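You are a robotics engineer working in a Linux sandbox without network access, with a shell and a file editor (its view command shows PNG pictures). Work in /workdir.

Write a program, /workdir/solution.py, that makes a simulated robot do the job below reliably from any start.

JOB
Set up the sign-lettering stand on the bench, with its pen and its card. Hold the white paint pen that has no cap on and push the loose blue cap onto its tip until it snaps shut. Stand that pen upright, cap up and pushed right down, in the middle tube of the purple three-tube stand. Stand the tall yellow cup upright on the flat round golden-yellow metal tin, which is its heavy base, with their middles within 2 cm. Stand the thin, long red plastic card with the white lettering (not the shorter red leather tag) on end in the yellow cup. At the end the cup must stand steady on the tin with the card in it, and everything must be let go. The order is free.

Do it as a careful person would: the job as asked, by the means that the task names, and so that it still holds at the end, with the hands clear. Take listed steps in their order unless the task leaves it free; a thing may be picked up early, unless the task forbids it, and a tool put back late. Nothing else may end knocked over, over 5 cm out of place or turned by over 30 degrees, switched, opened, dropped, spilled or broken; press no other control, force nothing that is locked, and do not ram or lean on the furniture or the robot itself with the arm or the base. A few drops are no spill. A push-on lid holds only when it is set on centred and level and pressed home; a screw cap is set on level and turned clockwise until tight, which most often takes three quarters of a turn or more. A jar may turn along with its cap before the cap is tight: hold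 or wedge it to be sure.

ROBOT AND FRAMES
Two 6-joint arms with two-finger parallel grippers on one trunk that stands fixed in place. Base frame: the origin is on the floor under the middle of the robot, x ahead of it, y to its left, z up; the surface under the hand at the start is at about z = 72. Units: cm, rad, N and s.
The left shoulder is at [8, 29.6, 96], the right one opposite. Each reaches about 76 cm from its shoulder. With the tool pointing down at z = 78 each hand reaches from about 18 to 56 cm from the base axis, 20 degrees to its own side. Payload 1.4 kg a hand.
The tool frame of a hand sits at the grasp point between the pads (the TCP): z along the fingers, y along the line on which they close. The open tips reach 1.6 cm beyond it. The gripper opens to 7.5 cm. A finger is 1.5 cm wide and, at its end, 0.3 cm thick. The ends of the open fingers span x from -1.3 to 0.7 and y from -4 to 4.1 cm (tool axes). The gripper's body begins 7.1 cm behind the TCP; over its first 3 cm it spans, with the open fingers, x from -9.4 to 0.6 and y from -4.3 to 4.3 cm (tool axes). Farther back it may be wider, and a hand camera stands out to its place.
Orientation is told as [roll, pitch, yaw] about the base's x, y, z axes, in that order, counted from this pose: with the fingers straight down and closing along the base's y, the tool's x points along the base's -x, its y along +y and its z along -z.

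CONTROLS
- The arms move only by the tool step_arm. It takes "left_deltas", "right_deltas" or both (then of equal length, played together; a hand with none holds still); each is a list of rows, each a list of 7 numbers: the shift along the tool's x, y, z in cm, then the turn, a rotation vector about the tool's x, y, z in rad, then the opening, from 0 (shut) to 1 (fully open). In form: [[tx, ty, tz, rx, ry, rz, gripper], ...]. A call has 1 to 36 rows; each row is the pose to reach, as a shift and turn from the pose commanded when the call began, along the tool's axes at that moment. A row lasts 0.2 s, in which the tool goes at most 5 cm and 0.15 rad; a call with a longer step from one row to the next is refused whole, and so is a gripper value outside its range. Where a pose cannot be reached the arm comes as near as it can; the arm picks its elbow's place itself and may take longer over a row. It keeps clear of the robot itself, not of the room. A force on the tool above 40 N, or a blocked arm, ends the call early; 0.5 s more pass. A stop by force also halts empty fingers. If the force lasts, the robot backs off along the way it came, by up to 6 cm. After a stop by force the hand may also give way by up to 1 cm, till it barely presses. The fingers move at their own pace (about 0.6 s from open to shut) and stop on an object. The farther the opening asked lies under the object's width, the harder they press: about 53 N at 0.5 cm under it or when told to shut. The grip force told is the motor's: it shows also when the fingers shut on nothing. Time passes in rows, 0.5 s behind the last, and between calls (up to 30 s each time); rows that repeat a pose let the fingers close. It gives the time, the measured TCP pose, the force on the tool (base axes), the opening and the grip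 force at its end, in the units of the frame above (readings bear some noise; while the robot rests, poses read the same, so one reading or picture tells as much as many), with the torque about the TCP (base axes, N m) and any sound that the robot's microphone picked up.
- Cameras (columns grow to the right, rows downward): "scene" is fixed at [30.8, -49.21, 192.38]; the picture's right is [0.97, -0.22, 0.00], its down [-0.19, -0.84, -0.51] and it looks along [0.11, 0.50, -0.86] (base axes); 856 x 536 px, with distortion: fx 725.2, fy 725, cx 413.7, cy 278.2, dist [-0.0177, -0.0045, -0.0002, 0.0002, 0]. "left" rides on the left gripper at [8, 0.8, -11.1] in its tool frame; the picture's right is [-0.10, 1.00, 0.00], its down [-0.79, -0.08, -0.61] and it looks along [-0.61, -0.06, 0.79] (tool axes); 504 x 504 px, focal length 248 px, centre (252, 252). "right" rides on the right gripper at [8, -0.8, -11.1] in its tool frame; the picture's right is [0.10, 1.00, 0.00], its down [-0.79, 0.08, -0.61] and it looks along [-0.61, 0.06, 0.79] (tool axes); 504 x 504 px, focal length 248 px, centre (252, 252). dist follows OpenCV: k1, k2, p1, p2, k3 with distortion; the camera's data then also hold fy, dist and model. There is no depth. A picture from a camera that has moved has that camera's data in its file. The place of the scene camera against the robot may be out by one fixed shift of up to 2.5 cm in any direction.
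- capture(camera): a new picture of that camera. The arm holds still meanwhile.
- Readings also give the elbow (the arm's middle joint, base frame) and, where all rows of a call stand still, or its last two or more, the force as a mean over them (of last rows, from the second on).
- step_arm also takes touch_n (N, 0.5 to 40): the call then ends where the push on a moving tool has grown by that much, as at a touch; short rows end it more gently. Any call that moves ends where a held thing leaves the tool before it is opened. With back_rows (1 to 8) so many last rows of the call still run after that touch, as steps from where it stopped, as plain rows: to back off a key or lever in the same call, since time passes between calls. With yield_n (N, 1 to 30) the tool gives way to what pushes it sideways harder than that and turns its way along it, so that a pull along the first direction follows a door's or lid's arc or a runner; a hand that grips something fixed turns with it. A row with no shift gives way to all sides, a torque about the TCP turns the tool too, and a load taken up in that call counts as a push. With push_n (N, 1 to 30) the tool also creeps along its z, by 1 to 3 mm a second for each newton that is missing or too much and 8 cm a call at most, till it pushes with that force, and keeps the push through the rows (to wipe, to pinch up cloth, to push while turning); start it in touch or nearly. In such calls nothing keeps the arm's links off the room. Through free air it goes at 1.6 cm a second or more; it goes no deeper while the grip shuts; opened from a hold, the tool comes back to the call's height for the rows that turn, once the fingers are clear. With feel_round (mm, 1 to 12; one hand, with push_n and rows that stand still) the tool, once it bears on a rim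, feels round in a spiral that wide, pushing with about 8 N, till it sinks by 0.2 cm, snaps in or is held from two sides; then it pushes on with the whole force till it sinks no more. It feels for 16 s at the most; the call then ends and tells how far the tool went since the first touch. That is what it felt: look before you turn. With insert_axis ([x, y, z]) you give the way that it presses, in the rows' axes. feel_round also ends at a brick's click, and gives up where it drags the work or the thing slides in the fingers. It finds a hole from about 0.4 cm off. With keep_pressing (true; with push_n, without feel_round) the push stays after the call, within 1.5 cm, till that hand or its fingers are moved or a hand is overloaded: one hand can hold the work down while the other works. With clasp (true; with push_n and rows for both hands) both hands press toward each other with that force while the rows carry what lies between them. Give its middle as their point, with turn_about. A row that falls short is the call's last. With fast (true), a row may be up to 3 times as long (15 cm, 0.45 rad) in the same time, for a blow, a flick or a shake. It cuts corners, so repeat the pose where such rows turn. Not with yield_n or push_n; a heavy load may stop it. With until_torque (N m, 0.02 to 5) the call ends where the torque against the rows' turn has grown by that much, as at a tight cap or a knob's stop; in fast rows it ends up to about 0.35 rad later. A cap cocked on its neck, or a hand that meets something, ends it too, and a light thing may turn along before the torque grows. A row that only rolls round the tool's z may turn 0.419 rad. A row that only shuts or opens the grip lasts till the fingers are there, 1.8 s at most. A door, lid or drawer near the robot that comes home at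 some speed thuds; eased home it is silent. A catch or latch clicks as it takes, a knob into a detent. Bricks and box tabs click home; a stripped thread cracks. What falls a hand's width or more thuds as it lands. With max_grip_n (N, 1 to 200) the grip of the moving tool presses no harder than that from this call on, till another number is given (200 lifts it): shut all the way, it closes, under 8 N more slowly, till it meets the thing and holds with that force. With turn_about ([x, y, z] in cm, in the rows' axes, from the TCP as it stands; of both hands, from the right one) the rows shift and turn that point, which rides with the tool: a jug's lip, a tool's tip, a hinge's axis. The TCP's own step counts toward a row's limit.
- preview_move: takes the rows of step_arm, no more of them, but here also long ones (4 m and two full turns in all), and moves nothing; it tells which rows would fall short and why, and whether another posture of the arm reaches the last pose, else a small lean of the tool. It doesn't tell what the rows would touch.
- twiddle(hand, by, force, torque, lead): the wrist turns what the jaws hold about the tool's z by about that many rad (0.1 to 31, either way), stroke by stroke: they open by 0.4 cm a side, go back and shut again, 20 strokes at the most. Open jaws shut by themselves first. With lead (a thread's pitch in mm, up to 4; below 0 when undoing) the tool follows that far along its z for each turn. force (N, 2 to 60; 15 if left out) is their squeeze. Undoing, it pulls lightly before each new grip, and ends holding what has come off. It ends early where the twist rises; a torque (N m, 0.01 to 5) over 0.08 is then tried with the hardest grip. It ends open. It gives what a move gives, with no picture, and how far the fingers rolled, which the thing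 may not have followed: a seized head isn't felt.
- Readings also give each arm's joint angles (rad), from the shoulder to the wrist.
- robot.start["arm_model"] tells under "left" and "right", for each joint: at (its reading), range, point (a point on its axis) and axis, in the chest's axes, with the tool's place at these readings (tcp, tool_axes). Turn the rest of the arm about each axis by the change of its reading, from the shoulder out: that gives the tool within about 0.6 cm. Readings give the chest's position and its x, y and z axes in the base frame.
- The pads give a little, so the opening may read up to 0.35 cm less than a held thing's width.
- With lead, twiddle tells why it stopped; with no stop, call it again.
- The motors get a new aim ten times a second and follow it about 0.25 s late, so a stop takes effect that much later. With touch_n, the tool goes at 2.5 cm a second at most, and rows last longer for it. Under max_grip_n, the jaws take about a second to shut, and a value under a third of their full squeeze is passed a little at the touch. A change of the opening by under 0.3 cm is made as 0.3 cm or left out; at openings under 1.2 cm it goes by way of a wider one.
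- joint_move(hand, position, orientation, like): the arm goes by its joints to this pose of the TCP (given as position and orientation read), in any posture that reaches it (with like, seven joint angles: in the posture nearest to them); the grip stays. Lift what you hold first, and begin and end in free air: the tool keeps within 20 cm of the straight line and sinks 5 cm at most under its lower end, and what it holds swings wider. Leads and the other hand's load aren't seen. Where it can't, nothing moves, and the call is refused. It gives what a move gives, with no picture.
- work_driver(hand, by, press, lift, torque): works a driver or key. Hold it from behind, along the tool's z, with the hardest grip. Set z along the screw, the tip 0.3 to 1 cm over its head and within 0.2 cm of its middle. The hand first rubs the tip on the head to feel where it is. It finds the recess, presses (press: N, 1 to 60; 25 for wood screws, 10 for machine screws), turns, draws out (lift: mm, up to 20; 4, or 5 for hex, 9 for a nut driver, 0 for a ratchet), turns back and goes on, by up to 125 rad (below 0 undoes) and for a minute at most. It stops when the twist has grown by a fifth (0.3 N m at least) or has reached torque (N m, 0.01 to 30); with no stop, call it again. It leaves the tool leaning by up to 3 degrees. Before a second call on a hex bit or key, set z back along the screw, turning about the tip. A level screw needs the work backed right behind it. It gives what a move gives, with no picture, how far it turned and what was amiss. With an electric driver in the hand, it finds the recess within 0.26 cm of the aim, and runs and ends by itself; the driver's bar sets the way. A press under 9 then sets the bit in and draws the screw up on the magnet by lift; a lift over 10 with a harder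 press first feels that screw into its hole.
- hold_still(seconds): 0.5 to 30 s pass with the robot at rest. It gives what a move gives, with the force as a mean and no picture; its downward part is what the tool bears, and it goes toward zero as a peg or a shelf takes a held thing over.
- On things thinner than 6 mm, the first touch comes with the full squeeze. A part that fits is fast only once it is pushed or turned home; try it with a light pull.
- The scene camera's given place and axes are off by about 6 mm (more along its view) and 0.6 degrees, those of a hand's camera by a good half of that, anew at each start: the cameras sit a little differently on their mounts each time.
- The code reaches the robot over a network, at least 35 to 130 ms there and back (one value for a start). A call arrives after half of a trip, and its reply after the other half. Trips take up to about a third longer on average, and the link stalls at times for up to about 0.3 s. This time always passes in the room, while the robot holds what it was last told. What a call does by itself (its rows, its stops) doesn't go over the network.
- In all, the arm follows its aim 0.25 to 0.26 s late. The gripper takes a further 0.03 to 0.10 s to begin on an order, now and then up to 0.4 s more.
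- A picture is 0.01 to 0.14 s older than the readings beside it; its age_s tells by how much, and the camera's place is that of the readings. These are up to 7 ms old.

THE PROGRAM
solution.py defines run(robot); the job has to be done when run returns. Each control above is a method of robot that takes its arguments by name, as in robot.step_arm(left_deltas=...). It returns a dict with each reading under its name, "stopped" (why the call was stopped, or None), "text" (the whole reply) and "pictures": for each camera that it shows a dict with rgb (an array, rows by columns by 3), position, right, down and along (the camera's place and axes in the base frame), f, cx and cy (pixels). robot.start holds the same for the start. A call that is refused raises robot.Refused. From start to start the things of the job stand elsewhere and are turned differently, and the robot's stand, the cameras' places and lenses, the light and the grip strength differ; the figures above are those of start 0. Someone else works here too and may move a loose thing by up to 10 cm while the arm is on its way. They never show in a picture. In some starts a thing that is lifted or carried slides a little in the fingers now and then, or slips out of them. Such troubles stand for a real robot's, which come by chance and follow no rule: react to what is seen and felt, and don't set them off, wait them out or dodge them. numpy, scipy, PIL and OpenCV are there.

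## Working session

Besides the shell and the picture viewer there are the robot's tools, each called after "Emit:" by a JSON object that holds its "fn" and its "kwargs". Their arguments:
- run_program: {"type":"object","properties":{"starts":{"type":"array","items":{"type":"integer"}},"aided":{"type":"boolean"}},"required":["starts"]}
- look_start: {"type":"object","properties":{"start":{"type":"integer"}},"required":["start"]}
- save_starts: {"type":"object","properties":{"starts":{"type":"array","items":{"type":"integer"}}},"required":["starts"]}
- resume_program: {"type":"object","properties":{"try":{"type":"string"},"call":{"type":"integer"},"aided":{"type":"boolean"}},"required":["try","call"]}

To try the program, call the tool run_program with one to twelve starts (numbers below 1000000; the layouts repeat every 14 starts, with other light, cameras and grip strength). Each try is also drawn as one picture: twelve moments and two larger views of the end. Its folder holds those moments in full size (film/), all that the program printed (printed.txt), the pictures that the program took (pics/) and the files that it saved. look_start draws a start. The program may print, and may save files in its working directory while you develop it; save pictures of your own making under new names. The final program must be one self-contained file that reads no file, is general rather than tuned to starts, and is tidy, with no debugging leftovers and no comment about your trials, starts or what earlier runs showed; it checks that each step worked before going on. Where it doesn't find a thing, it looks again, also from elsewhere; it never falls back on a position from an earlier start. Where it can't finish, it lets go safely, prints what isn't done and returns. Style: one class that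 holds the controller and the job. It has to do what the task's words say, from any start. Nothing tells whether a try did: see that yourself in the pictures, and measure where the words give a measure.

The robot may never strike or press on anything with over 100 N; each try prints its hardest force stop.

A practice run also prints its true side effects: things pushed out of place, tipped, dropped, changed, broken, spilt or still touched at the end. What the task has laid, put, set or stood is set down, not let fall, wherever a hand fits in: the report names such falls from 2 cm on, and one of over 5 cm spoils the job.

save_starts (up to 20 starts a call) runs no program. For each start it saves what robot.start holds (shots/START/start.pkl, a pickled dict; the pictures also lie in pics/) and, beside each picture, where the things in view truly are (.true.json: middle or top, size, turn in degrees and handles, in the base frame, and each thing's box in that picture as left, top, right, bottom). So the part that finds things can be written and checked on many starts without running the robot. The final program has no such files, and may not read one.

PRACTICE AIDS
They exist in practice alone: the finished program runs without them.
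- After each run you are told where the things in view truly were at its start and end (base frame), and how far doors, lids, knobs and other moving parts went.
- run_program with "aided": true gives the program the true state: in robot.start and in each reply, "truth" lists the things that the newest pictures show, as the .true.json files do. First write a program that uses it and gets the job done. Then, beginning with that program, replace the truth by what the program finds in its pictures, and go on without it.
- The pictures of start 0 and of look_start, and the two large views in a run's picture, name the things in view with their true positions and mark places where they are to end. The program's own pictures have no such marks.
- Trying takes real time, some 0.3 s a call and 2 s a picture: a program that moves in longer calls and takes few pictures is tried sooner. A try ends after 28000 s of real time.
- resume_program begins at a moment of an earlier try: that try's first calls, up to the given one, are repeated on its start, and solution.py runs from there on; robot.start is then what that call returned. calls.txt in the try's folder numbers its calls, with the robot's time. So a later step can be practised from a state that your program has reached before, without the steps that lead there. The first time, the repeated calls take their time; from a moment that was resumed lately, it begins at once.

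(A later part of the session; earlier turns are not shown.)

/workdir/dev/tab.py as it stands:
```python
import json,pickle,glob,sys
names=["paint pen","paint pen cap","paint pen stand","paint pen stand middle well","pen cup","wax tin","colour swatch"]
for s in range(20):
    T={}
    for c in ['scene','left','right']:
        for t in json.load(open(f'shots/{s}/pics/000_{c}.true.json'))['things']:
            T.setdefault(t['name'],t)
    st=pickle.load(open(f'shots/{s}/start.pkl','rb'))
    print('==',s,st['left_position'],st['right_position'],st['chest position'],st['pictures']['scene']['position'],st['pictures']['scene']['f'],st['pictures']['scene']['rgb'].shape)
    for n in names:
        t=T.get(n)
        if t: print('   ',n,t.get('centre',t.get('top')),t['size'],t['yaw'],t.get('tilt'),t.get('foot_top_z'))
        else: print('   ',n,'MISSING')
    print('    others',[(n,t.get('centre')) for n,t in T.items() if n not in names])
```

```bash
cd /workdir; python3 dev/tab.py | grep -v others | head -120 | cut -c1-170 | awk 'NR<=112'; python3 dev/tab.py | grep others | head -3
```

```text
== 0 [30.85, 24.72, 98.78] [30.1, -40.01, 99.44] [-0.0, 0.0, 95.99] [ 30.8  -49.21 192.38] 725.2 (536, 856, 3)
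    paint pen [50.1, -4.9, 72.8] [1.6, 1.6, 12.3] 91.0 90 [71.7, 73.9]
    paint pen cap [48.0, -23.0, 74.0] [1.8, 1.8, 4.0] 0.0 0 [72.0, 76.0]
    paint pen stand [54.0, 15.0, 74.4] [15.0, 7.0, 4.8] 0.0 0 [72.0, 76.8]
    paint pen stand middle well [54.0, 15.0, 72.8] [2.2, 2.2] 0.0 None None
    pen cup [52.8, 40.6, 76.5] [6.4, 6.4, 9.0] -63.0 0 [72.0, 81.0]
    wax tin [48.9, 4.0, 73.0] [8.4, 8.4, 2.0] 24.0 0 [72.0, 74.0]
    colour swatch [48.7, 32.1, 72.2] [7.5, 3.0, 0.4] -156.0 0 [72.0, 72.4]
== 1 [31.65, 23.89, 91.65] [36.25, -47.69, 91.9] [0.0, 0.0, 95.98] [ 63.75 -77.28 218.06] 503.2 (536, 856, 3)
    paint pen [50.1, -9.9, 72.8] [1.6, 1.6, 12.3] 91.0 90 [71.7, 73.9]
    paint pen cap [48.0, -28.0, 74.0] [1.8, 1.8, 4.0] 0.0 0 [72.0, 76.0]
    paint pen stand [54.0, 10.0, 74.4] [15.0, 7.0, 4.8] 0.0 0 [72.0, 76.8]
    paint pen stand middle well [54.0, 10.0, 72.8] [2.2, 2.2] 0.0 None None
    pen cup [50.1, 33.3, 76.5] [6.4, 6.4, 9.0] -119.0 0 [72.0, 81.0]
    wax tin [46.6, -2.0, 73.0] [8.4, 8.4, 2.0] -165.0 0 [72.0, 74.0]
    colour swatch [51.8, 23.4, 72.2] [7.5, 3.0, 0.4] -94.0 0 [72.0, 72.4]
== 2 [29.39, 16.01, 100.25] [28.52, -42.84, 95.98] [0.02, -0.01, 96.01] [ 26.89 -72.12 224.16] 725.2 (536, 856, 3)
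    paint pen [50.1, -9.9, 72.8] [1.6, 1.6, 12.3] 91.0 90 [71.7, 73.9]
    paint pen cap [48.0, -28.0, 74.0] [1.8, 1.8, 4.0] 0.0 0 [72.0, 76.0]
    paint pen stand [54.0, 10.0, 74.4] [15.0, 7.0, 4.8] 0.0 0 [72.0, 76.8]
    paint pen stand middle well [54.0, 10.0, 72.8] [2.2, 2.2] 0.0 None None
    pen cup [50.1, 28.3, 76.5] [6.4, 6.4, 9.0] 107.0 0 [72.0, 81.0]
    wax tin [49.1, -1.5, 73.0] [8.4, 8.4, 2.0] -80.0 0 [72.0, 74.0]
    colour swatch [38.4, 27.7, 72.2] [7.5, 3.0, 0.4] 103.0 0 [72.0, 72.4]
== 3 [36.09, 15.77, 92.0] [34.67, -49.82, 95.33] [0.0, -0.01, 96.02] [ 82.31 -42.63 201.47] 432.4 (536, 856, 3)
    paint pen [50.1, -14.9, 72.8] [1.6, 1.6, 12.3] 91.0 90 [71.7, 73.9]
    paint pen cap [48.0, -33.0, 74.0] [1.8, 1.8, 4.0] 0.0 0 [72.0, 76.0]
    paint pen stand [54.0, 5.0, 74.4] [15.0, 7.0, 4.8] 0.0 0 [72.0, 76.8]
    paint pen stand middle well [54.0, 5.0, 72.8] [2.2, 2.2] 0.0 None None
    pen cup [46.4, 26.4, 76.5] [6.4, 6.4, 9.0] 45.0 0 [72.0, 81.0]
    wax tin [47.6, -7.4, 73.0] [8.4, 8.4, 2.0] -102.0 0 [72.0, 74.0]
    colour swatch [37.1, 28.0, 72.2] [7.5, 3.0, 0.4] -87.0 0 [72.0, 72.4]
== 4 [33.14, 21.8, 99.65] [36.79, -14.21, 91.99] [-0.0, -0.01, 95.99] [ 67.27 318.17 194.92] 541.0 (536, 856, 3)
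    paint pen [45.1, -14.9, 72.8] [1.6, 1.6, 12.3] 91.0 90 [71.7, 73.9]
    paint pen cap [43.0, -33.0, 74.0] [1.8, 1.8, 4.0] 0.0 0 [72.0, 76.0]
    paint pen stand [49.0, 5.0, 74.4] [15.0, 7.0, 4.8] 0.0 0 [72.0, 76.8]
    paint pen stand middle well [49.0, 5.0, 72.8] [2.2, 2.2] 0.0 None None
    pen cup [44.7, 31.1, 76.5] [6.4, 6.4, 9.0] 170.0 0 [72.0, 81.0]
    wax tin [39.8, -5.8, 73.0] [8.4, 8.4, 2.0] 32.0 0 [72.0, 74.0]
    colour swatch [50.9, 15.9, 72.2] [7.5, 3.0, 0.4] -42.0 0 [72.0, 72.4]
== 5 [29.47, 15.5, 101.69] [28.13, -43.15, 96.72] [0.01, -0.0, 95.99] [ 51.1  -58.01 176.63] 722.3 (536, 856, 3)
    paint pen [50.1, -9.9, 72.8] [1.6, 1.6, 12.3] 91.0 90 [71.7, 73.9]
    paint pen cap [48.0, -28.0, 74.0] [1.8, 1.8, 4.0] 0.0 0 [72.0, 76.0]
    paint pen stand [54.0, 10.0, 74.4] [15.0, 7.0, 4.8] 0.0 0 [72.0, 76.8]
    paint pen stand middle well [54.0, 10.0, 72.8] [2.2, 2.2] 0.0 None None
    pen cup [53.1, 32.0, 76.5] [6.4, 6.4, 9.0] -138.0 0 [72.0, 81.0]
    wax tin [49.8, -1.3, 73.0] [8.4, 8.4, 2.0] 98.0 0 [72.0, 74.0]
    colour swatch [37.4, 13.6, 72.2] [7.5, 3.0, 0.4] -18.0 0 [72.0, 72.4]
== 6 [34.82, 18.77, 94.41] [28.72, -42.35, 95.74] [-0.01, 0.0, 95.99] [ 54.87 -19.26 228.63] 351.3 (536, 856, 3)
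    paint pen [55.1, -4.9, 72.8] [1.6, 1.6, 12.3] 91.0 90 [71.7, 73.9]
    paint pen cap [53.0, -23.0, 74.0] [1.8, 1.8, 4.0] 0.0 0 [72.0, 76.0]
    paint pen stand [59.0, 15.0, 74.4] [15.0, 7.0, 4.8] 0.0 0 [72.0, 76.8]
    paint pen stand middle well [59.0, 15.0, 72.8] [2.2, 2.2] 0.0 None None
    pen cup [58.6, 28.3, 76.5] [6.4, 6.4, 9.0] -162.0 0 [72.0, 81.0]
    wax tin [53.0, 4.6, 73.0] [8.4, 8.4, 2.0] -16.0 0 [72.0, 74.0]
    colour swatch [45.5, 21.5, 72.2] [7.5, 3.0, 0.4] -70.0 0 [72.0, 72.4]
== 7 [29.7, 15.46, 97.1] [27.98, -44.01, 97.62] [-0.0, -0.01, 96.01] [  22.16 -116.14  126.57] 725.2 (536, 856, 3)
    paint pen [55.1, -9.9, 72.8] [1.6, 1.6, 12.3] 91.0 90 [71.7, 73.9]
    paint pen cap [53.0, -28.0, 74.0] [1.8, 1.8, 4.0] 0.0 0 [72.0, 76.0]
    paint pen stand [59.0, 10.0, 74.4] [15.0, 7.0, 4.8] 0.0 0 [72.0, 76.8]
    paint pen stand middle well [59.0, 10.0, 72.8] [2.2, 2.2] 0.0 None None
    pen cup [60.0, 28.0, 76.5] [6.4, 6.4, 9.0] 74.0 0 [72.0, 81.0]
    wax tin [48.8, -1.7, 73.0] [8.4, 8.4, 2.0] 16.0 0 [72.0, 74.0]
    colour swatch [56.9, 19.0, 72.2] [7.5, 3.0, 0.4] 158.0 0 [72.0, 72.4]
== 8 [32.51, 22.15, 99.09] [31.91, -9.94, 97.1] [0.01, 0.01, 96.01] [ 81.83 -48.8  179.22] 483.1 (536, 856, 3)
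    paint pen [50.1, -9.9, 72.8] [1.6, 1.6, 12.3] 91.0 90 [71.7, 73.9]
    paint pen cap [48.0, -28.0, 74.0] [1.8, 1.8, 4.0] 0.0 0 [72.0, 76.0]
    paint pen stand [54.0, 10.0, 74.4] [15.0, 7.0, 4.8] 0.0 0 [72.0, 76.8]
    paint pen stand middle well [54.0, 10.0, 72.8] [2.2, 2.2] 0.0 None None
    pen cup [53.3, 34.9, 76.5] [6.4, 6.4, 9.0] -71.0 0 [72.0, 81.0]
    wax tin [50.1, -0.8, 73.0] [8.4, 8.4, 2.0] 130.0 0 [72.0, 74.0]
    colour swatch [40.8, 9.9, 72.2] [7.5, 3.0, 0.4] 166.0 0 [72.0, 72.4]
== 9 [31.5, 25.25, 102.6] [29.17, -41.81, 97.38] [0.0, 0.01, 95.99] [  95.96 -103.22  232.89] 647.4 (536, 856, 3)
    paint pen [50.1, -9.9, 72.8] [1.6, 1.6, 12.3] 91.0 90 [71.7, 73.9]
    paint pen cap [48.0, -28.0, 74.0] [1.8, 1.8, 4.0] 0.0 0 [72.0, 76.0]
    paint pen stand [54.0, 10.0, 74.4] [15.0, 7.0, 4.8] 0.0 0 [72.0, 76.8]
    paint pen stand middle well [54.0, 10.0, 72.8] [2.2, 2.2] 0.0 None None
    pen cup [50.2, 34.4, 76.5] [6.4, 6.4, 9.0] 178.0 0 [72.0, 81.0]
    wax tin [50.4, -1.4, 73.0] [8.4, 8.4, 2.0] -95.0 0 [72.0, 74.0]
    colour swatch [41.6, 33.0, 72.2] [7.5, 3.0, 0.4] 156.0 0 [72.0, 72.4]
== 10 [29.81, 25.66, 100.1] [29.55, -41.0, 98.85] [-0.02, -0.0, 96.0] [ 92.63 -15.11 218.63] 478.1 (536, 856, 3)
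    paint pen [50.1, -4.9, 72.8] [1.6, 1.6, 12.3] 91.0 90 [71.7, 73.9]
    paint pen cap [48.0, -23.0, 74.0] [1.8, 1.8, 4.0] 0.0 0 [72.0, 76.0]
    paint pen stand [54.0, 15.0, 74.4] [15.0, 7.0, 4.8] 0.0 0 [72.0, 76.8]
    paint pen stand middle well [54.0, 15.0, 72.8] [2.2, 2.2] 0.0 None None
    pen cup [54.7, 37.6, 76.5] [6.4, 6.4, 9.0] 121.0 0 [72.0, 81.0]
    wax tin [51.7, 2.9, 73.0] [8.4, 8.4, 2.0] 72.0 0 [72.0, 74.0]
    colour swatch [40.6, 22.1, 72.2] [7.5, 3.0, 0.4] 153.0 0 [72.0, 72.4]
== 11 [35.87, 23.17, 97.09] [29.09, -42.01, 99.16] [-0.0, 0.01, 96.0] [ 88.91  -8.44 227.18] 446.2 (536, 856, 3)
    paint pen [45.1, -9.9, 72.8] [1.6, 1.6, 12.3] 91.0 90 [71.7, 73.9]
    paint pen cap [43.0, -28.0, 74.0] [1.8, 1.8, 4.0] 0.0 0 [72.0, 76.0]
    paint pen stand [49.0, 10.0, 74.4] [15.0, 7.0, 4.8] 0.0 0 [72.0, 76.8]
    paint pen stand middle well [49.0, 10.0, 72.8] [2.2, 2.2] 0.0 None None
    pen cup [43.4, 35.0, 76.5] [6.4, 6.4, 9.0] 141.0 0 [72.0, 81.0]
    wax tin [39.7, -1.2, 73.0] [8.4, 8.4, 2.0] -7.0 0 [72.0, 74.0]
    colour swatch [33.2, 18.6, 72.2] [7.5, 3.0, 0.4] -166.0 0 [72.0, 72.4]
== 12 [29.66, 15.29, 100.66] [36.09, -48.06, 92.04] [0.0, -0.01, 96.0] [ 68.02 -28.32 220.81] 404.2 (536, 856, 3)
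    paint pen [50.1, -9.9, 72.8] [1.6, 1.6, 12.3] 91.0 90 [71.7, 73.9]
    paint pen cap [48.0, -28.0, 74.0] [1.8, 1.8, 4.0] 0.0 0 [72.0, 76.0]
    paint pen stand [54.0, 10.0, 74.4] [15.0, 7.0, 4.8] 0.0 0 [72.0, 76.8]
    paint pen stand middle well [54.0, 10.0, 72.8] [2.2, 2.2] 0.0 None None
    pen cup [50.1, 34.8, 76.5] [6.4, 6.4, 9.0] -50.0 0 [72.0, 81.0]
    wax tin [48.3, 0.3, 73.0] [8.4, 8.4, 2.0] -102.0 0 [72.0, 74.0]
    colour swatch [39.8, 11.7, 72.2] [7.5, 3.0, 0.4] 170.0 0 [72.0, 72.4]
== 13 [35.53, 26.04, 91.96] [37.22, -45.89, 91.93] [0.0, 0.01, 96.0] [  4.66 -86.72 107.82] 725.2 (536, 856, 3)
    paint pen [50.1, -4.9, 72.8] [1.6, 1.6, 12.3] 91.0 90 [71.7, 73.9]
    paint pen cap [48.0, -23.0, 74.0] [1.8, 1.8, 4.0] 0.0 0 [72.0, 76.0]
    paint pen stand [54.0, 15.0, 74.4] [15.0, 7.0, 4.8] 0.0 0 [72.0, 76.8]
    paint pen stand middle well [54.0, 15.0, 72.8] [2.2, 2.2] 0.0 None None
    pen cup [46.4, 32.9, 76.5] [6.4, 6.4, 9.0] -83.0 0 [72.0, 81.0]
    wax tin [49.2, 5.7, 73.0] [8.4, 8.4, 2.0] -5.0 0 [72.0, 74.0]
    colour swatch [35.1, 18.8, 72.2] [7.5, 3.0, 0.4] -111.0 0 [72.0, 72.4]
    others [('badge front', [61.2, -43.5, 72.3]), ('badge back', [61.2, -35.0, 72.3]), ('printed vase', [65.1, 32.1, 76.5]), ('paint pot cap', [67.5, 17.5, 77.2]), ('printed mount', [61.0, 6.5, 72.9]), ('ball bearing', [60.5, -23.5, 72.3]), ('leather key tag', [63.0, -53.0, 72.2]), ('paint pot', [67.5, 17.5, 74.7])]
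    others [('pen tub', None), ('wheeled stand', [10.5, 299.0, 33.7]), ('badge front', [61.2, -48.5, 72.3]), ('badge back', [61.2, -40.0, 72.3]), ('leather key tag', [63.0, -58.0, 72.2]), ('ball bearing', [60.5, -28.5, 72.3]), ('printed vase', [65.1, 27.1, 76.5]), ('game turret', [54.0, 50.0, 74.8])]
    others [('pen tub', None), ('badge back', [61.2, -40.0, 72.3]), ('badge front', [61.2, -48.5, 72.3]), ('ball bearing', [60.5, -28.5, 72.3]), ('printed mount', [61.0, 1.5, 72.9]), ('leather key tag', [63.0, -58.0, 72.2]), ('paint pot cap', [67.5, 12.5, 77.2]), ('printed vase', [65.1, 27.1, 76.5])]
```

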